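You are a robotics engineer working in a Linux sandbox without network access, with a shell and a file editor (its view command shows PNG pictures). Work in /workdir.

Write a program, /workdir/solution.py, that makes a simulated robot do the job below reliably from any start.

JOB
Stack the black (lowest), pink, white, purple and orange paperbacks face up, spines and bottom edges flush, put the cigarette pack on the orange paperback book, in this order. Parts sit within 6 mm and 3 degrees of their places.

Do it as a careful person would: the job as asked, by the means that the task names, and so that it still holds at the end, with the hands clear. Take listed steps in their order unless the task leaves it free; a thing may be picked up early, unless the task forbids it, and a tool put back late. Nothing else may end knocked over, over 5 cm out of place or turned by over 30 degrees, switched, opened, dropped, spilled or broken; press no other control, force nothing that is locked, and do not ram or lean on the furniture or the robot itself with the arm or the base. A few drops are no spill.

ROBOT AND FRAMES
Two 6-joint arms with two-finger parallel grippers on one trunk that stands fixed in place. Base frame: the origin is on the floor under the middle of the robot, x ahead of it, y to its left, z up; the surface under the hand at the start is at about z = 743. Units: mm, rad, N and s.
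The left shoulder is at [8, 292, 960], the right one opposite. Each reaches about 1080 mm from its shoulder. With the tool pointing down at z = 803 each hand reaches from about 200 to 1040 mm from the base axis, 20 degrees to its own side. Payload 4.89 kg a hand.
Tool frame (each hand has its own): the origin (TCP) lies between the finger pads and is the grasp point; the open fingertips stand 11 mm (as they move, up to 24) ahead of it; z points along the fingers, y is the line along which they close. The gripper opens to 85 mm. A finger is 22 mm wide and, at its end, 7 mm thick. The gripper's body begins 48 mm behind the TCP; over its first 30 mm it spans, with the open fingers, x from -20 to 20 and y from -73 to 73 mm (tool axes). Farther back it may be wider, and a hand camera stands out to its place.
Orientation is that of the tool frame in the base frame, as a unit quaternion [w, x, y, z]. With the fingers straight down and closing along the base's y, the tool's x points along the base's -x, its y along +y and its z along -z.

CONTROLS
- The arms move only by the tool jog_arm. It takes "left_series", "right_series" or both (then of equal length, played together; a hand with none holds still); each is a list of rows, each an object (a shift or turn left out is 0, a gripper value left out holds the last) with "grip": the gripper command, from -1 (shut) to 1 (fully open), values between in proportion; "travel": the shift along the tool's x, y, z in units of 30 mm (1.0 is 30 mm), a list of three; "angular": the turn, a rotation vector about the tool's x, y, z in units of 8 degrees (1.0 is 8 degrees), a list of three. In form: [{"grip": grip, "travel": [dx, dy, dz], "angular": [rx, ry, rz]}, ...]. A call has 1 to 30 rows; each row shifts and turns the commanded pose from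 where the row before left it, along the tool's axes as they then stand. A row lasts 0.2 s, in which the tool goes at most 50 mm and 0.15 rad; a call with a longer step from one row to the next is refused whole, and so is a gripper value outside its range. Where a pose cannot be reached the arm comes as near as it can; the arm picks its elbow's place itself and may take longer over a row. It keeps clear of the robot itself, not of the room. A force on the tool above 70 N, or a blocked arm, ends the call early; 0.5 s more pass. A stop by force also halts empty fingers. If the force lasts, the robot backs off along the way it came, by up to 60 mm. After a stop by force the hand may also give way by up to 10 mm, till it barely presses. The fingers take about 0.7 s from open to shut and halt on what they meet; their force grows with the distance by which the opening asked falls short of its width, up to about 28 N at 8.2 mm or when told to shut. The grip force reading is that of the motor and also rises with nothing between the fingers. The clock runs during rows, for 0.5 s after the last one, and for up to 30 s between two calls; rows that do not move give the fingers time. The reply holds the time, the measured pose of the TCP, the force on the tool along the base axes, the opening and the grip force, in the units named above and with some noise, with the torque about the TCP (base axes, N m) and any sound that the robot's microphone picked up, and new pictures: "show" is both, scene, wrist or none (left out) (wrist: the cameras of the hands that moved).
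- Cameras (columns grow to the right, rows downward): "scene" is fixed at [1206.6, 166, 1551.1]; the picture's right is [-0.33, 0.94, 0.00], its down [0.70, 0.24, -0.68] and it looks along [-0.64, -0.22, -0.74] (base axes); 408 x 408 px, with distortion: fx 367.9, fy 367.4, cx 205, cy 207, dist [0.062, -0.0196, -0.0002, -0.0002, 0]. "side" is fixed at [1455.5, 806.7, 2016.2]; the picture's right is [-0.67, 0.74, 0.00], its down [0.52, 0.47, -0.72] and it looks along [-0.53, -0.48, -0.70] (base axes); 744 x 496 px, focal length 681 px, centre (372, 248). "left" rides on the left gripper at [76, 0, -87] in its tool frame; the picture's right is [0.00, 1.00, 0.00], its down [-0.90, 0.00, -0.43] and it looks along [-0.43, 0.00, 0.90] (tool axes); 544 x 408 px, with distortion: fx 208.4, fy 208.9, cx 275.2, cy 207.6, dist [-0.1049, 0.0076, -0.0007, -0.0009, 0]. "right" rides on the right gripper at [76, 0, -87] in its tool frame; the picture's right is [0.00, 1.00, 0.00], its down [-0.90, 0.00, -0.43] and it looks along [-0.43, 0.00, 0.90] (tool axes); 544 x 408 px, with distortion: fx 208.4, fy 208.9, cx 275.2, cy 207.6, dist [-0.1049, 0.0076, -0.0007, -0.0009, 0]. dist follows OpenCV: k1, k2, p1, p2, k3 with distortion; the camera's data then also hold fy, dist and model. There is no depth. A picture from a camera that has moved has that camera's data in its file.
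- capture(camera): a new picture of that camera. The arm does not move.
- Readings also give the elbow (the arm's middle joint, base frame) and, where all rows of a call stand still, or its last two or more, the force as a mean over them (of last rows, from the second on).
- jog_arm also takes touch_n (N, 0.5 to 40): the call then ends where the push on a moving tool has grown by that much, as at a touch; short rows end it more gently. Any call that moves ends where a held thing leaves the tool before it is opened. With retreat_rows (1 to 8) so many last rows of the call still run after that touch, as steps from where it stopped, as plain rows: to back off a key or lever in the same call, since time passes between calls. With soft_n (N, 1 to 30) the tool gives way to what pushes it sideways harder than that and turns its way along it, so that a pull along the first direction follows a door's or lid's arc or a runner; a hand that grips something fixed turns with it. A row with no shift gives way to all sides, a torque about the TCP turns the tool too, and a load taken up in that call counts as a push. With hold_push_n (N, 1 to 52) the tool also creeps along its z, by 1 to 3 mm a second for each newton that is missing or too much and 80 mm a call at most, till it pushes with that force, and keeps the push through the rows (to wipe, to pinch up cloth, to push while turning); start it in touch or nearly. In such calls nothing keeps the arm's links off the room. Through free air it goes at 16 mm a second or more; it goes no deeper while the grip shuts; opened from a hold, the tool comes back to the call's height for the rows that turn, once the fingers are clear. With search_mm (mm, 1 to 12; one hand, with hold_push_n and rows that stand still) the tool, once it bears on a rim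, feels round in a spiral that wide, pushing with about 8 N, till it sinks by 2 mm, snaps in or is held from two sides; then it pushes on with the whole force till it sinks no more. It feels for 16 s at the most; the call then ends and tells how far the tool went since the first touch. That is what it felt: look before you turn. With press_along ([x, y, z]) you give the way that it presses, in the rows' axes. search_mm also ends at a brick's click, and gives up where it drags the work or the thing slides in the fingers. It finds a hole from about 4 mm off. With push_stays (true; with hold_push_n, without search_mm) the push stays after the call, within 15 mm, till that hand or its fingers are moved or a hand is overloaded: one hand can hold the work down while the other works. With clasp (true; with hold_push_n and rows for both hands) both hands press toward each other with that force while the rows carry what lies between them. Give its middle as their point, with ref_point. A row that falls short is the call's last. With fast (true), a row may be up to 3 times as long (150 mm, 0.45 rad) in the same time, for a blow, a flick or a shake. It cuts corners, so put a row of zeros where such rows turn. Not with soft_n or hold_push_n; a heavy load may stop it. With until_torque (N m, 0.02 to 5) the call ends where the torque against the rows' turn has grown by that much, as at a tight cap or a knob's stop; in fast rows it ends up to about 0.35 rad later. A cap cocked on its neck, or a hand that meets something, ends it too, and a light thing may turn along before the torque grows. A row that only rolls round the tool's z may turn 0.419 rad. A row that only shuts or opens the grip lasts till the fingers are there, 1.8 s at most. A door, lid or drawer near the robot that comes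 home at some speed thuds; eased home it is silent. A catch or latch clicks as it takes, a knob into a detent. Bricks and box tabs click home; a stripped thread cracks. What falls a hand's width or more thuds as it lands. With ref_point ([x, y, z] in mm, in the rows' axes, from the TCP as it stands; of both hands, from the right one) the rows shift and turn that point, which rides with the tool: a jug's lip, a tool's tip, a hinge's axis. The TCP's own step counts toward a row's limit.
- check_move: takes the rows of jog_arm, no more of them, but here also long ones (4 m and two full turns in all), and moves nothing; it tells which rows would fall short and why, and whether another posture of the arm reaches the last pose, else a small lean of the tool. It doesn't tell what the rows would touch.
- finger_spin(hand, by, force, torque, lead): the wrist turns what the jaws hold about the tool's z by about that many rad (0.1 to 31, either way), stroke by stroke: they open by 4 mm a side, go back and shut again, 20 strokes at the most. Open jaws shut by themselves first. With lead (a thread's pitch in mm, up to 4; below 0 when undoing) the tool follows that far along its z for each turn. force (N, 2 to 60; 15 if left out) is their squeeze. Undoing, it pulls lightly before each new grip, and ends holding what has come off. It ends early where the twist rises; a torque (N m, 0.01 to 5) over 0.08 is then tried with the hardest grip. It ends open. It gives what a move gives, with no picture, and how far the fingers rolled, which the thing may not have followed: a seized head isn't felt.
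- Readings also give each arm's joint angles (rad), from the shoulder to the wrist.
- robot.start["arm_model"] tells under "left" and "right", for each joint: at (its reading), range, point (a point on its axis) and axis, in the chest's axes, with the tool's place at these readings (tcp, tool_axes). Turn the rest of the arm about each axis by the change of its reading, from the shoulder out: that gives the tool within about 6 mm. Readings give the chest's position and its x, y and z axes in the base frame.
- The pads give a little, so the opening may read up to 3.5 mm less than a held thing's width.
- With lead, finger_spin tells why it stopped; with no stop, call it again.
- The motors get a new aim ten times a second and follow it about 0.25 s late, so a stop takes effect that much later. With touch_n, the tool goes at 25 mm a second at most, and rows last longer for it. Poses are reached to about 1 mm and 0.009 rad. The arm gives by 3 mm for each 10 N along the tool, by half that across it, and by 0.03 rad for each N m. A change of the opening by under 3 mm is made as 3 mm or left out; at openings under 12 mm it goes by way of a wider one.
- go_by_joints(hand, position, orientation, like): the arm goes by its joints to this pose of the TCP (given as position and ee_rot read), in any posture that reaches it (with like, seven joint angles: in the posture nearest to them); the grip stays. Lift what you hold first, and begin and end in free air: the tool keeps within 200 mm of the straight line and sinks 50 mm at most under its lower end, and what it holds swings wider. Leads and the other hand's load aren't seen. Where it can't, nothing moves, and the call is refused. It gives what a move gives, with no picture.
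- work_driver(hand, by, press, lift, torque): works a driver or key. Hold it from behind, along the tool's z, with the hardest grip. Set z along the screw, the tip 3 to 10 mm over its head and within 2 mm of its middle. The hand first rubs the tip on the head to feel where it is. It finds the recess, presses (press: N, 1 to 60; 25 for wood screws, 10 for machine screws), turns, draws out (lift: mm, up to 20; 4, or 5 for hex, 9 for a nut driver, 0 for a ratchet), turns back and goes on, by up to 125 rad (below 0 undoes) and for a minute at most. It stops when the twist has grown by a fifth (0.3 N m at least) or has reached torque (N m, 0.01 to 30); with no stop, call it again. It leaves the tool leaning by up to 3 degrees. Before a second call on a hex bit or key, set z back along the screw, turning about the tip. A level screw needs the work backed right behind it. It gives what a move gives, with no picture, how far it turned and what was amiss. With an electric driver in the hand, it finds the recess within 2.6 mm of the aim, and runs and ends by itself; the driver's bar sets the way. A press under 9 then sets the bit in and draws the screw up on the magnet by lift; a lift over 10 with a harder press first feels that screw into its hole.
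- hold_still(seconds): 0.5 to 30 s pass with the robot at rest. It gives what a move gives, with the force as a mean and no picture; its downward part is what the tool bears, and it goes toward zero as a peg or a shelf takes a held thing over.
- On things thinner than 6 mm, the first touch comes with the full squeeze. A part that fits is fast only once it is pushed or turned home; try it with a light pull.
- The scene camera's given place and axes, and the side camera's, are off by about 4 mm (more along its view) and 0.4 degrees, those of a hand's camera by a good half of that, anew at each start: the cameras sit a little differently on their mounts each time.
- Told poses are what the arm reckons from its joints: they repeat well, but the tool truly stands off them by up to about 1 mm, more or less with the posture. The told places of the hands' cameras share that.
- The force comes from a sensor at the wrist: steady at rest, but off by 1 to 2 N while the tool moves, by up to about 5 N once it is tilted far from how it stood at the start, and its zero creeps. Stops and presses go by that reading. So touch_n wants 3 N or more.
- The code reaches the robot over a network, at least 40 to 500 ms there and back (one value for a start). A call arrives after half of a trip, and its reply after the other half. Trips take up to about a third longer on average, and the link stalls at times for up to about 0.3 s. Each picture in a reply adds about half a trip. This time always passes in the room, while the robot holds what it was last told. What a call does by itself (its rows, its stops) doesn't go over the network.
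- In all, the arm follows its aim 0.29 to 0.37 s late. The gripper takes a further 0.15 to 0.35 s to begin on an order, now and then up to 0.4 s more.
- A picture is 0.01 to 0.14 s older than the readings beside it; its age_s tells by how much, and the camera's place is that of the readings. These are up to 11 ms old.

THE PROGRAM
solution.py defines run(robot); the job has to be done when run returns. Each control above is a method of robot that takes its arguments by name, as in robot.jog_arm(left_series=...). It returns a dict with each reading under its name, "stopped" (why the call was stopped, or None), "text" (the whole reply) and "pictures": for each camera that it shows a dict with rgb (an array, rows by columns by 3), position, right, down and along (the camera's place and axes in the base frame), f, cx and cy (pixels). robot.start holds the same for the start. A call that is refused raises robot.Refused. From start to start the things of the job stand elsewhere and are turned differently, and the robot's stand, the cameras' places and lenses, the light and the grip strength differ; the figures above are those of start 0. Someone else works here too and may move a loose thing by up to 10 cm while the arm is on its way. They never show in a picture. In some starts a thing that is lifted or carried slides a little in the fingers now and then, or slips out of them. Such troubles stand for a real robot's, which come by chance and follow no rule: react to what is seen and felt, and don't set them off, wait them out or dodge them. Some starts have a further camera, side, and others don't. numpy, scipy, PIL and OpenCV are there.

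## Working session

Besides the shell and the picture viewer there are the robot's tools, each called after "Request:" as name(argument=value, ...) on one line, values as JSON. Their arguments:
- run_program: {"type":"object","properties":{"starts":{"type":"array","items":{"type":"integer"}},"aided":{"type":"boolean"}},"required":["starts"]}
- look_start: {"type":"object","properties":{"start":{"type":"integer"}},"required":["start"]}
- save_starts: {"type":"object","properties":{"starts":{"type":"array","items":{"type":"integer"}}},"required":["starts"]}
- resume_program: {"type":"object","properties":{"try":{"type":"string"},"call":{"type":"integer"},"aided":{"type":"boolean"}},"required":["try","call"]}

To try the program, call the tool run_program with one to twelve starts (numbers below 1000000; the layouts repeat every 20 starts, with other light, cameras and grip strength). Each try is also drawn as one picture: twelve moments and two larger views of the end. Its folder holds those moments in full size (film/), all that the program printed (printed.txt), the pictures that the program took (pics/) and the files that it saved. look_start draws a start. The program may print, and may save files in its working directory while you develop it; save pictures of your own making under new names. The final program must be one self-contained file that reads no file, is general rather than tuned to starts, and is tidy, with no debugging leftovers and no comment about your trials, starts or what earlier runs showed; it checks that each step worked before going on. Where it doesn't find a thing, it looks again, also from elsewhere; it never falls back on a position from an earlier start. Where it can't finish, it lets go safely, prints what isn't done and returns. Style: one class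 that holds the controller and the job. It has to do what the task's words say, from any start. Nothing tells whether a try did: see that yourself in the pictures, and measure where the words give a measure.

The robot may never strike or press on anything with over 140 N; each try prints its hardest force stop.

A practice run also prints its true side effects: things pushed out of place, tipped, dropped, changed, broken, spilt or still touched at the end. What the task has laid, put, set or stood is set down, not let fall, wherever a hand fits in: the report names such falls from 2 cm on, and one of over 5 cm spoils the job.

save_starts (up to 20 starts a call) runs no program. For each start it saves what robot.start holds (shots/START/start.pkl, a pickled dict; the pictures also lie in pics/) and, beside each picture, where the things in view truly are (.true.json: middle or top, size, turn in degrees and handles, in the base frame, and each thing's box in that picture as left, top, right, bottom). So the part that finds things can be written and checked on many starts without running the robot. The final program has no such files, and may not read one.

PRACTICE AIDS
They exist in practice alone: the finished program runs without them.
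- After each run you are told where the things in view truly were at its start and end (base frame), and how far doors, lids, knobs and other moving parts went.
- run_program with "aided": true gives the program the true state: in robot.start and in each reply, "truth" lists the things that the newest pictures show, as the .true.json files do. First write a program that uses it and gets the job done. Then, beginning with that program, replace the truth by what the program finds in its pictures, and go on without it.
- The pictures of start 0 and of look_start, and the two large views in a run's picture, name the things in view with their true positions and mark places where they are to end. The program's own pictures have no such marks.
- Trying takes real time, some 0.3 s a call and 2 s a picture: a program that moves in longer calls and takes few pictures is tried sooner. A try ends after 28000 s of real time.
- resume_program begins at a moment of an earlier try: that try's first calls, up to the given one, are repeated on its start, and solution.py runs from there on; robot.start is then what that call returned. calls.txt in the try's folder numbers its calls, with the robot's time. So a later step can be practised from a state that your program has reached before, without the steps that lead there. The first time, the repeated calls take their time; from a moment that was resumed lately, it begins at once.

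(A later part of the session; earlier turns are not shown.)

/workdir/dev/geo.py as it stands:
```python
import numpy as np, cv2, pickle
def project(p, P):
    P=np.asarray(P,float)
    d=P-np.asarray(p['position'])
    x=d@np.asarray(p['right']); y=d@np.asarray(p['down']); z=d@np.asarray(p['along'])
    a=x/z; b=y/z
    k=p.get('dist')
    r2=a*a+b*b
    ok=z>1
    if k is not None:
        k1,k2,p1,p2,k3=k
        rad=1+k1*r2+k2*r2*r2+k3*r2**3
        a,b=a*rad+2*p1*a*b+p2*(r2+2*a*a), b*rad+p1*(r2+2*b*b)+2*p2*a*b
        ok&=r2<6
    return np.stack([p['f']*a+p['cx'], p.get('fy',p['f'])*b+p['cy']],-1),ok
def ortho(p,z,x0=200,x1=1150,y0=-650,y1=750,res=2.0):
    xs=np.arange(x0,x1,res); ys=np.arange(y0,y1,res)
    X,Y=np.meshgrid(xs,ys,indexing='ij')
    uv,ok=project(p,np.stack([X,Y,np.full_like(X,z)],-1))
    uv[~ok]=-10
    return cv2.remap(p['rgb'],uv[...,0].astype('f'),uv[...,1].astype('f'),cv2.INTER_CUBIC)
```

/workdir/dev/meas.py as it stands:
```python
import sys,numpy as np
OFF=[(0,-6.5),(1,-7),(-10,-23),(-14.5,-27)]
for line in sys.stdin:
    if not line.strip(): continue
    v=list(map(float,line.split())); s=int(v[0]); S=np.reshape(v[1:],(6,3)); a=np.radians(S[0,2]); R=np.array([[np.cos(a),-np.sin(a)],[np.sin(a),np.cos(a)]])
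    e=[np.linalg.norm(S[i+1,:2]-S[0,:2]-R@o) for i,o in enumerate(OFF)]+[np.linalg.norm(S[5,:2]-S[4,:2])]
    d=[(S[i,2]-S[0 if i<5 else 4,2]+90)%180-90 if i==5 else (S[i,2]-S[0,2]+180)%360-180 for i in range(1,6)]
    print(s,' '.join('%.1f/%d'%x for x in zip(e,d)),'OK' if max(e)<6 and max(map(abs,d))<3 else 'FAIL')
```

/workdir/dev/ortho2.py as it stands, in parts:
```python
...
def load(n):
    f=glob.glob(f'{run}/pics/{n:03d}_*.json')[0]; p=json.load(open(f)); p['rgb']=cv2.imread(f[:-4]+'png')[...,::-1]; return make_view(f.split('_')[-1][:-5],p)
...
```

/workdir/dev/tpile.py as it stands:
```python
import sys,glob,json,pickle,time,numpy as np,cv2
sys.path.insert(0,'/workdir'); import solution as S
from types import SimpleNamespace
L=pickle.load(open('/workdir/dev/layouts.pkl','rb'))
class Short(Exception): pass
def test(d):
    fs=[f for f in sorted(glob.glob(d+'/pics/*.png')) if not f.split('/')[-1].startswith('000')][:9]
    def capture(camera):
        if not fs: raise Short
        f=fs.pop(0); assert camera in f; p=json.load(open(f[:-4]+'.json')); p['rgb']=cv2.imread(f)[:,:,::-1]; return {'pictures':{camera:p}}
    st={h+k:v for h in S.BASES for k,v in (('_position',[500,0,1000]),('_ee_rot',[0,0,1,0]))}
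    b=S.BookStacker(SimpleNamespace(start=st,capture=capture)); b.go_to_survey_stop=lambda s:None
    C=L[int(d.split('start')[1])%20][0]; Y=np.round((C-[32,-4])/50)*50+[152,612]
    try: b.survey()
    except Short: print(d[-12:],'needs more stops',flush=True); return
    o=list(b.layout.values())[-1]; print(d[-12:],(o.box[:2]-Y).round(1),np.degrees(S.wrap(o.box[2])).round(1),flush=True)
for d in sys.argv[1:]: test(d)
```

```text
truly, parts that move: cover of the purple paperback book turns from 0 (shut) to 180 (open) degrees: -0 at the start, -0 to -0 on the way, -0 at the end; front half of the purple paperback book turns from 0 (shut) to 180 (open) degrees: -0 at the start, -0 to -0 on the way, -0 at the end; cover of the orange paperback book turns from 0 (shut) to 180 (open) degrees: -0 at the start, -0 to -0 on the way, -0 at the end; front half of the orange paperback book turns from 0 (shut) to 180 (open) degrees: -0 at the start, -0 to -0 on the way, -0 at the end; cover of the black paperback book turns from 0 (shut) to 180 (open) degrees: -0 at the start, -0 to -0 on the way, -0 at the end; front half of the black paperback book turns from 0 (shut) to 180 (open) degrees: -0 at the start, -0 to -0 on the way, -0 at the end; cover of the pale pink paperback book turns from 0 (shut) to 180 (open) degrees: -0 at the start, -0 to -0 on the way, -0 at the end; front half of the pale pink paperback book turns from 0 (shut) to 180 (open) degrees: -0 at the start, -0 to -0 on the way, -0 at the end

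start 706: the program ran to its end; ended at 837 s after 439 calls; force stops 0; side effects: none; picture: runs/036_start706/film.png
truly, at the start (base frame, mm): black paperback book middle [753.0, -227.0, 755.0], turned 92.0 degrees; pale pink paperback book middle [701.0, -129.0, 745.0], turned 142.0 degrees; white paperback book middle [604.0, 11.0, 746.0], turned 153.0 degrees; purple paperback book middle [702.0, 221.0, 748.0], turned 91.0 degrees; orange paperback book middle [810.0, 433.0, 747.0], turned -6.0 degrees; cigarette pack middle [971.0, 129.0, 753.0], turned 32.0 degrees; cover of the black paperback book middle [754.0, -227.0, 771.0], turned to -0.0 degrees (shut 0.0, open 180.0); front half of the black paperback book middle [754.0, -227.0, 765.0], turned to -0.0 degrees (shut 0.0, open 180.0); cover of the pale pink paperback book middle [701.0, -129.0, 751.0], turned to -0.0 degrees (shut 0.0, open 180.0); front half of the pale pink paperback book middle [701.0, -129.0, 749.0], turned to -0.0 degrees (shut 0.0, open 180.0); cover of the purple paperback book middle [702.0, 221.0, 762.0], turned to -0.0 degrees (shut 0.0, open 180.0); front half of the purple paperback book middle [702.0, 221.0, 757.0], turned to -0.0 degrees (shut 0.0, open 180.0); cover of the white paperback book middle [604.0, 11.0, 754.0], turned to -0.0 degrees (shut 0.0, open 180.0); front half of the white paperback book middle [604.0, 11.0, 751.0], turned to -0.0 degrees (shut 0.0, open 180.0)
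truly, at the end (base frame, mm): black paperback book middle [705.0, -147.0, 748.0], turned 146.0 degrees; pale pink paperback book middle [709.0, -142.0, 766.0], turned 146.0 degrees; white paperback book middle [709.0, -141.0, 776.0], turned 146.0 degrees; purple paperback book middle [727.0, -131.0, 790.0], turned 146.0 degrees; orange paperback book middle [733.0, -133.0, 809.0], turned 146.0 degrees; cigarette pack middle [733.0, -132.0, 831.0], turned 145.0 degrees; cigarette pack lid middle [710.0, -166.0, 834.0], turned to -0.0 degrees (shut 0.0, open 150.0); cover of the white paperback book middle [709.0, -141.0, 784.0], turned to -0.0 degrees (shut 0.0, open 180.0); front half of the white paperback book middle [709.0, -141.0, 781.0], turned to -0.0 degrees (shut 0.0, open 180.0); cover of the orange paperback book middle [733.0, -133.0, 820.0], turned to -0.0 degrees (shut 0.0, open 180.0); cover of the black paperback book middle [705.0, -147.0, 763.0], turned to -0.0 degrees (shut 0.0, open 180.0); cover of the pale pink paperback book middle [709.0, -142.0, 772.0], turned to -0.0 degrees (shut 0.0, open 180.0); front half of the orange paperback book middle [733.0, -133.0, 816.0], turned to -0.0 degrees (shut 0.0, open 180.0); front half of the pale pink paperback book middle [709.0, -142.0, 770.0], turned to -0.0 degrees (shut 0.0, open 180.0); cover of the purple paperback book middle [727.0, -131.0, 804.0], turned to -0.0 degrees (shut 0.0, open 180.0); front half of the black paperback book middle [705.0, -147.0, 758.0], turned to -0.0 degrees (shut 0.0, open 180.0)
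truly, parts that move: cover of the black paperback book turns from 0 (shut) to 180 (open) degrees: -0 at the start, -0 to -0 on the way, -0 at the end; front half of the black paperback book turns from 0 (shut) to 180 (open) degrees: -0 at the start, -0 to -0 on the way, -0 at the end; cover of the pale pink paperback book turns from 0 (shut) to 180 (open) degrees: -0 at the start, -0 to -0 on the way, -0 at the end; front half of the pale pink paperback book turns from 0 (shut) to 180 (open) degrees: -0 at the start, -0 to -0 on the way, -0 at the end; cover of the purple paperback book turns from 0 (shut) to 180 (open) degrees: -0 at the start, -0 to -0 on the way, -0 at the end; front half of the purple paperback book turns from 0 (shut) to 180 (open) degrees: -0 at the start, -0 to -0 on the way, -0 at the end; cover of the white paperback book turns from 0 (shut) to 180 (open) degrees: -0 at the start, -0 to -0 on the way, -0 at the end; front half of the white paperback book turns from 0 (shut) to 180 (open) degrees: -0 at the start, -0 to -0 on the way, -0 at the end

start 709: the program ran to its end; ended at 666 s after 296 calls; force stops 0; side effects: none; picture: runs/036_start709/film.png
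truly, at the start (base frame, mm): black paperback book middle [783.0, -365.0, 755.0], turned 105.0 degrees; pale pink paperback book middle [709.0, -282.0, 745.0], turned 155.0 degrees; white paperback book middle [512.0, -150.0, 746.0], turned 149.0 degrees; purple paperback book middle [643.0, 76.0, 748.0], turned 102.0 degrees; orange paperback book middle [655.0, 319.0, 747.0], turned 168.0 degrees; cigarette pack middle [873.0, 54.0, 753.0], turned 169.0 degrees; cover of the purple paperback book middle [643.0, 76.0, 762.0], turned to -0.0 degrees (shut 0.0, open 180.0); front half of the purple paperback book middle [643.0, 76.0, 757.0], turned to -0.0 degrees (shut 0.0, open 180.0); cover of the white paperback book middle [512.0, -150.0, 754.0], turned to -0.0 degrees (shut 0.0, open 180.0); front half of the white paperback book middle [512.0, -150.0, 751.0], turned to -0.0 degrees (shut 0.0, open 180.0); cover of the orange paperback book middle [655.0, 319.0, 758.0], turned to -0.0 degrees (shut 0.0, open 180.0); front half of the orange paperback book middle [655.0, 319.0, 754.0], turned to -0.0 degrees (shut 0.0, open 180.0); cover of the pale pink paperback book middle [709.0, -282.0, 751.0], turned to -0.0 degrees (shut 0.0, open 180.0); front half of the pale pink paperback book middle [709.0, -282.0, 749.0], turned to -0.0 degrees (shut 0.0, open 180.0); cover of the black paperback book middle [783.0, -365.0, 771.0], turned to -0.0 degrees (shut 0.0, open 180.0); front half of the black paperback book middle [783.0, -365.0, 765.0], turned to -0.0 degrees (shut 0.0, open 180.0)
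truly, at the end (base frame, mm): black paperback book middle [889.0, -134.0, 748.0], turned -161.0 degrees; pale pink paperback book middle [885.0, -128.0, 766.0], turned -160.0 degrees; white paperback book middle [885.0, -127.0, 776.0], turned -161.0 degrees; purple paperback book middle [890.0, -109.0, 790.0], turned -160.0 degrees; orange paperback book middle [894.0, -103.0, 809.0], turned -161.0 degrees; cigarette pack middle [893.0, -102.0, 831.0], turned -160.0 degrees; wooden book rack middle [605.0, 610.0, 808.0], turned 180.0 degrees; book middle [615.0, 685.0, 857.0], turned 90.0 degrees; cover of the yellow paperback book middle [852.0, 462.0, 775.0], turned to -0.0 degrees (shut 0.0, open 180.0); front half of the yellow paperback book middle [852.0, 462.0, 772.0], turned to -0.0 degrees (shut 0.0, open 180.0); yellow paperback book middle [852.0, 462.0, 765.0], turned 86.0 degrees
truly, parts that move: cover of the purple paperback book turns from 0 (shut) to 180 (open) degrees: -0 at the start, -0 to -0 on the way, -0 at the end; front half of the purple paperback book turns from 0 (shut) to 180 (open) degrees: -0 at the start, -0 to -0 on the way, -0 at the end; cover of the white paperback book turns from 0 (shut) to 180 (open) degrees: -0 at the start, -0 to -0 on the way, -0 at the end; front half of the white paperback book turns from 0 (shut) to 180 (open) degrees: -0 at the start, -0 to -0 on the way, -0 at the end; cover of the orange paperback book turns from 0 (shut) to 180 (open) degrees: -0 at the start, -0 to -0 on the way, -0 at the end; front half of the orange paperback book turns from 0 (shut) to 180 (open) degrees: -0 at the start, -0 to -0 on the way, -0 at the end; cover of the pale pink paperback book turns from 0 (shut) to 180 (open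) degrees: -0 at the start, -0 to -0 on the way, -0 at the end; front half of the pale pink paperback book turns from 0 (shut) to 180 (open) degrees: -0 at the start, -0 to -0 on the way, -0 at the end

start 711: the program ran to its end; ended at 587 s after 309 calls; force stops 0; side effects: none; picture: runs/036_start711/film.png
truly, at the start (base frame, mm): black paperback book middle [664.0, -367.0, 755.0], turned 100.0 degrees; pale pink paperback book middle [598.0, -278.0, 745.0], turned 150.0 degrees; white paperback book middle [410.0, -158.0, 746.0], turned 157.0 degrees; purple paperback book middle [637.0, 31.0, 748.0], turned -143.0 degrees; orange paperback book middle [521.0, 313.0, 747.0], turned 29.0 degrees; cigarette pack middle [871.0, -84.0, 753.0], turned -38.0 degrees; cover of the black paperback book middle [664.0, -367.0, 771.0], turned to -0.0 degrees (shut 0.0, open 180.0); front half of the black paperback book middle [664.0, -367.0, 765.0], turned to -0.0 degrees (shut 0.0, open 180.0); cover of the purple paperback book middle [637.0, 31.0, 762.0], turned to -0.0 degrees (shut 0.0, open 180.0); front half of the purple paperback book middle [637.0, 31.0, 757.0], turned to -0.0 degrees (shut 0.0, open 180.0); cover of the orange paperback book middle [521.0, 313.0, 758.0], turned to -0.0 degrees (shut 0.0, open 180.0); front half of the orange paperback book middle [521.0, 313.0, 754.0], turned to -0.0 degrees (shut 0.0, open 180.0); cover of the pale pink paperback book middle [598.0, -278.0, 751.0], turned to -0.0 degrees (shut 0.0, open 180.0); front half of the pale pink paperback book middle [598.0, -278.0, 749.0], turned to -0.0 degrees (shut 0.0, open 180.0); cover of the white paperback book middle [410.0, -158.0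, 754.0], turned to -0.0 degrees (shut 0.0, open 180.0); front half of the white paperback book middle [410.0, -158.0, 751.0], turned to -0.0 degrees (shut 0.0, open 180.0)
truly, at the end (base frame, mm): black paperback book middle [730.0, -69.0, 748.0], turned 55.0 degrees; pale pink paperback book middle [734.0, -73.0, 766.0], turned 55.0 degrees; white paperback book middle [735.0, -72.0, 776.0], turned 54.0 degrees; purple paperback book middle [742.0, -90.0, 790.0], turned 55.0 degrees; orange paperback book middle [743.0, -97.0, 809.0], turned 55.0 degrees; cigarette pack middle [746.0, -98.0, 831.0], turned 55.0 degrees; wooden book rack middle [505.0, 610.0, 808.0], turned -180.0 degrees; book middle [515.0, 685.0, 857.0], turned 90.0 degrees; cover of the yellow paperback book middle [752.0, 462.0, 775.0], turned to -0.0 degrees (shut 0.0, open 180.0); front half of the yellow paperback book middle [752.0, 462.0, 772.0], turned to -0.0 degrees (shut 0.0, open 180.0); yellow paperback book middle [752.0, 462.0, 765.0], turned 86.0 degrees; cover of the blue paperback book middle [750.0, 465.0, 760.0], turned to -0.0 degrees (shut 0.0, open 180.0); front half of the blue paperback book middle [750.0, 465.0, 756.0], turned to -0.0 degrees (shut 0.0, open 180.0); blue paperback book middle [750.0, 465.0, 747.0], turned 94.0 degrees; cigarette pack lid middle [712.0, -74.0, 834.0], turned to -0.0 degrees (shut 0.0, open 150.0); cover of the orange paperback book middle [743.0, -97.0, 820.0], turned to -0.0 degrees (shut 0.0, open 180.0)
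truly, parts that move: cover of the black paperback book turns from 0 (shut) to 180 (open) degrees: -0 at the start, -0 to -0 on the way, -0 at the end; front half of the black paperback book turns from 0 (shut) to 180 (open) degrees: -0 at the start, -0 to -0 on the way, -0 at the end; cover of the purple paperback book turns from 0 (shut) to 180 (open) degrees: -0 at the start, -0 to -0 on the way, -0 at the end; front half of the purple paperback book turns from 0 (shut) to 180 (open) degrees: -0 at the start, -0 to -0 on the way, -0 at the end; cover of the orange paperback book turns from 0 (shut) to 180 (open) degrees: -0 at the start, -0 to -0 on the way, -0 at the end; front half of the orange paperback book turns from 0 (shut) to 180 (open) degrees: -0 at the start, -0 to -0 on the way, -0 at the end; cover of the pale pink paperback book turns from 0 (shut) to 180 (open) degrees: -0 at the start, -0 to -0 on the way, -0 at the end; front half of the pale pink paperback book turns from 0 (shut) to 180 (open) degrees: -0 at the start, -0 to -0 on the way, -0 at the end

start 712: the program ran to its end; ended at 569 s after 310 calls; force stops 0; side effects: none; picture: runs/036_start712/film.png
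truly, at the start (base frame, mm): black paperback book middle [657.0, -356.0, 755.0], turned 114.0 degrees; pale pink paperback book middle [572.0, -286.0, 745.0], turned 164.0 degrees; white paperback book middle [412.0, -158.0, 746.0], turned 165.0 degrees; purple paperback book middle [580.0, 75.0, 748.0], turned 78.0 degrees; orange paperback book middle [529.0, 315.0, 747.0], turned -17.0 degrees; cigarette pack middle [842.0, -80.0, 753.0], turned 50.0 degrees; cover of the purple paperback book middle [580.0, 75.0, 762.0], turned to -0.0 degrees (shut 0.0, open 180.0); front half of the purple paperback book middle [580.0, 75.0, 757.0], turned to -0.0 degrees (shut 0.0, open 180.0); cover of the pale pink paperback book middle [572.0, -286.0, 751.0], turned to -0.0 degrees (shut 0.0, open 180.0); front half of the pale pink paperback book middle [572.0, -286.0, 749.0], turned to -0.0 degrees (shut 0.0, open 180.0); cover of the black paperback book middle [658.0, -357.0, 771.0], turned to -0.0 degrees (shut 0.0, open 180.0); front half of the black paperback book middle [658.0, -357.0, 765.0], turned to -0.0 degrees (shut 0.0, open 180.0); cover of the white paperback book middle [412.0, -158.0, 754.0], turned to -0.0 degrees (shut 0.0, open 180.0); front half of the white paperback book middle [412.0, -158.0, 751.0], turned to -0.0 degrees (shut 0.0, open 180.0); cover of the orange paperback book middle [529.0, 315.0, 758.0], turned to -0.0 degrees (shut 0.0, open 180.0); front half of the orange paperback book middle [529.0, 315.0, 754.0], turned to -0.0 degrees (shut 0.0, open 180.0)
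truly, at the end (base frame, mm): black paperback book middle [759.0, -61.0, 748.0], turned 144.0 degrees; pale pink paperback book middle [763.0, -57.0, 766.0], turned 145.0 degrees; white paperback book middle [762.0, -55.0, 776.0], turned 144.0 degrees; purple paperback book middle [781.0, -48.0, 790.0], turned 144.0 degrees; orange paperback book middle [787.0, -48.0, 809.0], turned 145.0 degrees; cigarette pack middle [788.0, -47.0, 831.0], turned 145.0 degrees; wooden book rack middle [505.0, 610.0, 808.0], turned -180.0 degrees; book middle [515.0, 685.0, 857.0], turned 90.0 degrees; cover of the yellow paperback book middle [792.0, 484.0, 775.0], turned to -0.0 degrees (shut 0.0, open 180.0); front half of the yellow paperback book middle [792.0, 484.0, 772.0], turned to -0.0 degrees (shut 0.0, open 180.0); yellow paperback book middle [792.0, 484.0, 765.0], turned 94.0 degrees; cover of the blue paperback book middle [791.0, 488.0, 760.0], turned to -0.0 degrees (shut 0.0, open 180.0); front half of the blue paperback book middle [791.0, 488.0, 756.0], turned to -0.0 degrees (shut 0.0, open 180.0); blue paperback book middle [791.0, 488.0, 747.0], turned 103.0 degrees; cigarette pack lid middle [764.0, -81.0, 834.0], turned to -0.0 degrees (shut 0.0, open 150.0)
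truly, parts that move: cover of the purple paperback book turns from 0 (shut) to 180 (open) degrees: -0 at the start, -0 to -0 on the way, -0 at the end; front half of the purple paperback book turns from 0 (shut) to 180 (open) degrees: -0 at the start, -0 to -0 on the way, -0 at the end; cover of the pale pink paperback book turns from 0 (shut) to 180 (open) degrees: -0 at the start, -0 to -0 on the way, -0 at the end; front half of the pale pink paperback book turns from 0 (shut) to 180 (open) degrees: -0 at the start, -0 to -0 on the way, -0 at the end; cover of the black paperback book turns from 0 (shut) to 180 (open) degrees: -0 at the start, -0 to -0 on the way, -0 at the end; front half of the black paperback book turns from 0 (shut) to 180 (open) degrees: -0 at the start, -0 to -0 on the way, -0 at the end; cover of the white paperback book turns from 0 (shut) to 180 (open) degrees: -0 at the start, -0 to -0 on the way, -0 at the end; front half of the white paperback book turns from 0 (shut) to 180 (open) degrees: -0 at the start, -0 to -0 on the way, -0 at the end

start 713: the program ran to its end; ended at 806 s after 346 calls; force stops 0; side effects: none; picture: runs/036_start713/film.png
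truly, at the start (base frame, mm): black paperback book middle [824.0, -321.0, 755.0], turned 102.0 degrees; pale pink paperback book middle [756.0, -234.0, 745.0], turned 152.0 degrees; white paperback book middle [563.0, -90.0, 746.0], turned 149.0 degrees; purple paperback book middle [774.0, 79.0, 748.0], turned 177.0 degrees; orange paperback book middle [754.0, 348.0, 747.0], turned -102.0 degrees; cigarette pack middle [956.0, 62.0, 753.0], turned 115.0 degrees; cover of the white paperback book middle [563.0, -90.0, 754.0], turned to -0.0 degrees (shut 0.0, open 180.0); cover of the pale pink paperback book middle [756.0, -234.0, 751.0], turned to -0.0 degrees (shut 0.0, open 180.0); front half of the white paperback book middle [563.0, -90.0, 751.0], turned to -0.0 degrees (shut 0.0, open 180.0); front half of the pale pink paperback book middle [756.0, -234.0, 749.0], turned to -0.0 degrees (shut 0.0, open 180.0); cover of the purple paperback book middle [774.0, 79.0, 762.0], turned to -0.0 degrees (shut 0.0, open 180.0); front half of the purple paperback book middle [774.0, 79.0, 757.0], turned to -0.0 degrees (shut 0.0, open 180.0); cover of the black paperback book middle [825.0, -322.0, 771.0], turned to -0.0 degrees (shut 0.0, open 180.0); front half of the black paperback book middle [825.0, -321.0, 765.0], turned to -0.0 degrees (shut 0.0, open 180.0); cover of the orange paperback book middle [754.0, 348.0, 758.0], turned to -0.0 degrees (shut 0.0, open 180.0)
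truly, at the end (base frame, mm): black paperback book middle [743.0, -174.0, 748.0], turned 157.0 degrees; pale pink paperback book middle [745.0, -169.0, 766.0], turned 157.0 degrees; white paperback book middle [745.0, -168.0, 776.0], turned 157.0 degrees; purple paperback book middle [762.0, -157.0, 790.0], turned 157.0 degrees; orange paperback book middle [767.0, -155.0, 809.0], turned 157.0 degrees; cigarette pack middle [768.0, -152.0, 831.0], turned 156.0 degrees; cigarette pack lid middle [751.0, -191.0, 834.0], turned to -0.0 degrees (shut 0.0, open 150.0); cover of the white paperback book middle [745.0, -168.0, 784.0], turned to -0.0 degrees (shut 0.0, open 180.0); front half of the white paperback book middle [745.0, -168.0, 781.0], turned to -0.0 degrees (shut 0.0, open 180.0); cover of the pale pink paperback book middle [745.0, -169.0, 772.0], turned to -0.0 degrees (shut 0.0, open 180.0); front half of the pale pink paperback book middle [745.0, -169.0, 770.0], turned to -0.0 degrees (shut 0.0, open 180.0); cover of the orange paperback book middle [767.0, -155.0, 820.0], turned to -0.0 degrees (shut 0.0, open 180.0); cover of the black paperback book middle [743.0, -174.0, 763.0], turned to -0.0 degrees (shut 0.0, open 180.0); front half of the orange paperback book middle [767.0, -155.0, 816.0], turned to -0.0 degrees (shut 0.0, open 180.0); cover of the purple paperback book middle [762.0, -157.0, 804.0], turned to -0.0 degrees (shut 0.0, open 180.0); front half of the black paperback book middle [743.0, -174.0, 758.0], turned to -0.0 degrees (shut 0.0, open 180.0)
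truly, parts that move: cover of the white paperback book turns from 0 (shut) to 180 (open) degrees: -0 at the start, -0 to -0 on the way, -0 at the end; cover of the pale pink paperback book turns from 0 (shut) to 180 (open) degrees: -0 at the start, -0 to -0 on the way, -0 at the end; front half of the white paperback book turns from 0 (shut) to 180 (open) degrees: -0 at the start, -0 to -0 on the way, -0 at the end; front half of the pale pink paperback book turns from 0 (shut) to 180 (open) degrees: -0 at the start, -0 to -0 on the way, -0 at the end; cover of the purple paperback book turns from 0 (shut) to 180 (open) degrees: -0 at the start, -0 to -0 on the way, -0 at the end; front half of the purple paperback book turns from 0 (shut) to 180 (open) degrees: -0 at the start, -0 to -0 on the way, -0 at the end; cover of the black paperback book turns from 0 (shut) to 180 (open) degrees: -0 at the start, -0 to -0 on the way, -0 at the end; front half of the black paperback book turns from 0 (shut) to 180 (open) degrees: -0 at the start, -0 to -0 on the way, -0 at the end

start 715: the program ran to its end; ended at 692 s after 371 calls; force stops 0; side effects: none; picture: runs/036_start715/film.png
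truly, at the start (base frame, mm): black paperback book middle [776.0, -267.0, 755.0], turned 102.0 degrees; pale pink paperback book middle [707.0, -180.0, 745.0], turned 152.0 degrees; white paperback book middle [521.0, -47.0, 746.0], turned 155.0 degrees; purple paperback book middle [749.0, 174.0, 748.0], turned -88.0 degrees; orange paperback book middle [675.0, 365.0, 747.0], turned 172.0 degrees; cigarette pack middle [917.0, 32.0, 753.0], turned 40.0 degrees; cover of the black paperback book middle [777.0, -268.0, 771.0], turned to -0.0 degrees (shut 0.0, open 180.0); front half of the black paperback book middle [776.0, -268.0, 765.0], turned to -0.0 degrees (shut 0.0, open 180.0); cover of the pale pink paperback book middle [707.0, -180.0, 751.0], turned to -0.0 degrees (shut 0.0, open 180.0); front half of the pale pink paperback book middle [707.0, -180.0, 749.0], turned to -0.0 degrees (shut 0.0, open 180.0); cover of the purple paperback book middle [749.0, 174.0, 762.0], turned to -0.0 degrees (shut 0.0, open 180.0); front half of the purple paperback book middle [749.0, 174.0, 757.0], turned to -0.0 degrees (shut 0.0, open 180.0); cover of the orange paperback book middle [675.0, 365.0, 758.0], turned to -0.0 degrees (shut 0.0, open 180.0); front half of the orange paperback book middle [675.0, 365.0, 754.0], turned to -0.0 degrees (shut 0.0, open 180.0); cover of the white paperback book middle [521.0, -47.0, 754.0], turned to -0.0 degrees (shut 0.0, open 180.0); front half of the white paperback book middle [521.0, -47.0, 751.0], turned to -0.0 degrees (shut 0.0, open 180.0)
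truly, at the end (base frame, mm): black paperback book middle [819.0, 79.0, 748.0], turned 164.0 degrees; pale pink paperback book middle [821.0, 86.0, 766.0], turned 164.0 degrees; white paperback book middle [821.0, 87.0, 776.0], turned 164.0 degrees; purple paperback book middle [835.0, 99.0, 790.0], turned 164.0 degrees; orange paperback book middle [842.0, 101.0, 809.0], turned 164.0 degrees; cigarette pack middle [843.0, 102.0, 831.0], turned 163.0 degrees; wooden book rack middle [605.0, 710.0, 808.0], turned 180.0 degrees
truly, parts that move: cover of the black paperback book turns from 0 (shut) to 180 (open) degrees: -0 at the start, -0 to -0 on the way, -0 at the end; front half of the black paperback book turns from 0 (shut) to 180 (open) degrees: -0 at the start, -0 to -0 on the way, -0 at the end; cover of the pale pink paperback book turns from 0 (shut) to 180 (open) degrees: -0 at the start, -0 to -0 on the way, -0 at the end; front half of the pale pink paperback book turns from 0 (shut) to 180 (open) degrees: -0 at the start, -0 to -0 on the way, -0 at the end; cover of the purple paperback book turns from 0 (shut) to 180 (open) degrees: -0 at the start, -0 to -0 on the way, -0 at the end; front half of the purple paperback book turns from 0 (shut) to 180 (open) degrees: -0 at the start, -0 to -0 on the way, -0 at the end; cover of the orange paperback book turns from 0 (shut) to 180 (open) degrees: -0 at the start, -0 to -0 on the way, -0 at the end; front half of the orange paperback book turns from 0 (shut) to 180 (open) degrees: -0 at the start, -0 to -0 on the way, -0 at the end

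start 718: the program ran to its end; ended at 608 s after 314 calls; force stops 0; side effects: none; picture: runs/036_start718/film.png
truly, at the start (base frame, mm): black paperback book middle [668.0, -281.0, 755.0], turned 103.0 degrees; pale pink paperback book middle [598.0, -195.0, 745.0], turned 153.0 degrees; white paperback book middle [410.0, -58.0, 746.0], turned 157.0 degrees; purple paperback book middle [588.0, 161.0, 748.0], turned 81.0 degrees; orange paperback book middle [644.0, 394.0, 747.0], turned -67.0 degrees; cigarette pack middle [766.0, 188.0, 753.0], turned -91.0 degrees; cover of the purple paperback book middle [588.0, 161.0, 762.0], turned to -0.0 degrees (shut 0.0, open 180.0); front half of the purple paperback book middle [588.0, 161.0, 757.0], turned to -0.0 degrees (shut 0.0, open 180.0); cover of the orange paperback book middle [644.0, 394.0, 758.0], turned to -0.0 degrees (shut 0.0, open 180.0); front half of the orange paperback book middle [644.0, 394.0, 754.0], turned to -0.0 degrees (shut 0.0, open 180.0); cover of the pale pink paperback book middle [598.0, -195.0, 751.0], turned to -0.0 degrees (shut 0.0, open 180.0); front half of the pale pink paperback book middle [598.0, -195.0, 749.0], turned to -0.0 degrees (shut 0.0, open 180.0); cigarette pack lid middle [808.0, 187.0, 756.0], turned to -0.0 degrees (shut 0.0, open 150.0); cover of the black paperback book middle [668.0, -282.0, 771.0], turned to -0.0 degrees (shut 0.0, open 180.0); front half of the black paperback book middle [668.0, -282.0, 765.0], turned to -0.0 degrees (shut 0.0, open 180.0); cover of the white paperback book middle [410.0, -58.0, 754.0], turned to -0.0 degrees (shut 0.0, open 180.0)
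truly, at the end (base frame, mm): black paperback book middle [813.0, -106.0, 748.0], turned -179.0 degrees; pale pink paperback book middle [813.0, -100.0, 766.0], turned -179.0 degrees; white paperback book middle [812.0, -99.0, 776.0], turned -179.0 degrees; purple paperback book middle [822.0, -83.0, 790.0], turned -179.0 degrees; orange paperback book middle [829.0, -79.0, 809.0], turned -179.0 degrees; cigarette pack middle [829.0, -79.0, 831.0], turned -179.0 degrees; cover of the yellow paperback book middle [752.0, 562.0, 775.0], turned to -0.0 degrees (shut 0.0, open 180.0); wooden book rack middle [505.0, 710.0, 808.0], turned -180.0 degrees; front half of the yellow paperback book middle [752.0, 562.0, 772.0], turned to -0.0 degrees (shut 0.0, open 180.0); yellow paperback book middle [752.0, 562.0, 765.0], turned 86.0 degrees; cover of the blue paperback book middle [750.0, 565.0, 760.0], turned to -0.0 degrees (shut 0.0, open 180.0); front half of the blue paperback book middle [750.0, 565.0, 756.0], turned to -0.0 degrees (shut 0.0, open 180.0); blue paperback book middle [750.0, 565.0, 747.0], turned 94.0 degrees; cigarette pack lid middle [829.0, -121.0, 834.0], turned to -0.0 degrees (shut 0.0, open 150.0)
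truly, parts that move: cover of the purple paperback book turns from 0 (shut) to 180 (open) degrees: -0 at the start, -0 to -0 on the way, -0 at the end; front half of the purple paperback book turns from 0 (shut) to 180 (open) degrees: -0 at the start, -0 to -0 on the way, -0 at the end; cover of the orange paperback book turns from 0 (shut) to 180 (open) degrees: -0 at the start, -0 to -0 on the way, -0 at the end; front half of the orange paperback book turns from 0 (shut) to 180 (open) degrees: -0 at the start, -0 to -0 on the way, -0 at the end; cover of the pale pink paperback book turns from 0 (shut) to 180 (open) degrees: -0 at the start, -0 to -0 on the way, -0 at the end; front half of the pale pink paperback book turns from 0 (shut) to 180 (open) degrees: -0 at the start, -0 to -0 on the way, -0 at the end; cigarette pack lid turns from 0 (shut) to 150 (open) degrees: -0 at the start, -0 to -0 on the way, -0 at the end; cover of the black paperback book turns from 0 (shut) to 180 (open) degrees: -0 at the start, -0 to -0 on the way, -0 at the end
```

```bash
cd /workdir; cp solution.py dev/sol_036.py; python3 dev/meas.py <<E
608 758 -156 168 759 -150 168 758 -149 168 772 -136 168 777 -133 168 778 -132 168
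511 720 0 136 724 4 135 724 5 135 743 9 135 748 10 137 750 11 136
702 725 -74 138 728 -69 138 729 -69 137 748 -61 138 753 -65 138 753 -63 138
706 705 -147 146 709 -142 146 709 -141 146 727 -131 146 733 -133 146 733 -132 145
709 889 -134 -161 885 -128 -160 885 -127 -161 890 -109 -160 894 -103 -161 893 -102 -160
711 730 -69 55 734 -73 55 735 -72 54 742 -90 55 743 -97 55 746 -98 55
712 759 -61 144 763 -57 145 762 -55 144 781 -48 144 787 -48 145 788 -47 145
713 743 -174 157 745 -169 157 745 -168 157 762 -157 157 767 -155 157 768 -152 156
715 819 79 164 821 86 164 821 87 164 835 99 164 842 101 164 843 102 163
718 813 -106 -179 813 -100 -179 812 -99 -179 822 -83 -179 829 -79 -179 829 -79 -179
E
cd dev; python3 tpile.py ../runs/036_start712; python3 - <<'P'
import json,glob,numpy as np,cv2
from geo import project
fs=sorted(glob.glob('../runs/036_start712/pics/*_scene.png')); print(len(fs))
t=[]
for f in fs[-24:]:
    p=json.load(open(f[:-4]+'.json')); u,v=np.meshgrid(np.arange(400,900,2.5),np.arange(620,120,-2.5))
    uv,ok=project(p,np.dstack([u,v,0*u+760]))
    im=cv2.remap(cv2.imread(f),uv[...,0].astype('f'),uv[...,1].astype('f'),cv2.INTER_CUBIC); cv2.putText(im,f.split('/')[-1][:3],(2,14),0,.5,(0,255,0),2); t.append(im)
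cv2.imwrite('/tmp/y.png',np.vstack([np.hstack(t[i:i+6]) for i in range(0,24,6)]))
P
```

```text
608 0.5/0 0.5/0 0.7/0 0.9/0 1.4/0 OK
511 0.8/-1 0.7/-1 0.6/-1 1.4/1 2.2/-1 OK
702 1.4/0 0.9/-1 2.6/0 1.6/0 2.0/0 OK
706 0.5/0 1.0/0 2.7/0 0.9/0 1.0/-1 OK
709 1.9/1 1.0/0 1.0/1 0.8/0 1.4/1 OK
711 1.4/0 1.3/-1 1.2/0 1.0/0 3.2/0 OK
712 1.3/1 0.4/0 0.5/0 0.5/1 1.4/0 OK
713 1.1/0 0.9/0 0.9/0 0.2/0 3.2/-1 OK
715 0.8/0 1.4/0 0.6/0 1.6/0 1.4/-1 OK
718 0.5/0 0.1/0 0.6/0 2.0/0 0.0/0 OK
036_start712 [-2.3  0.7] 86.3
40
```

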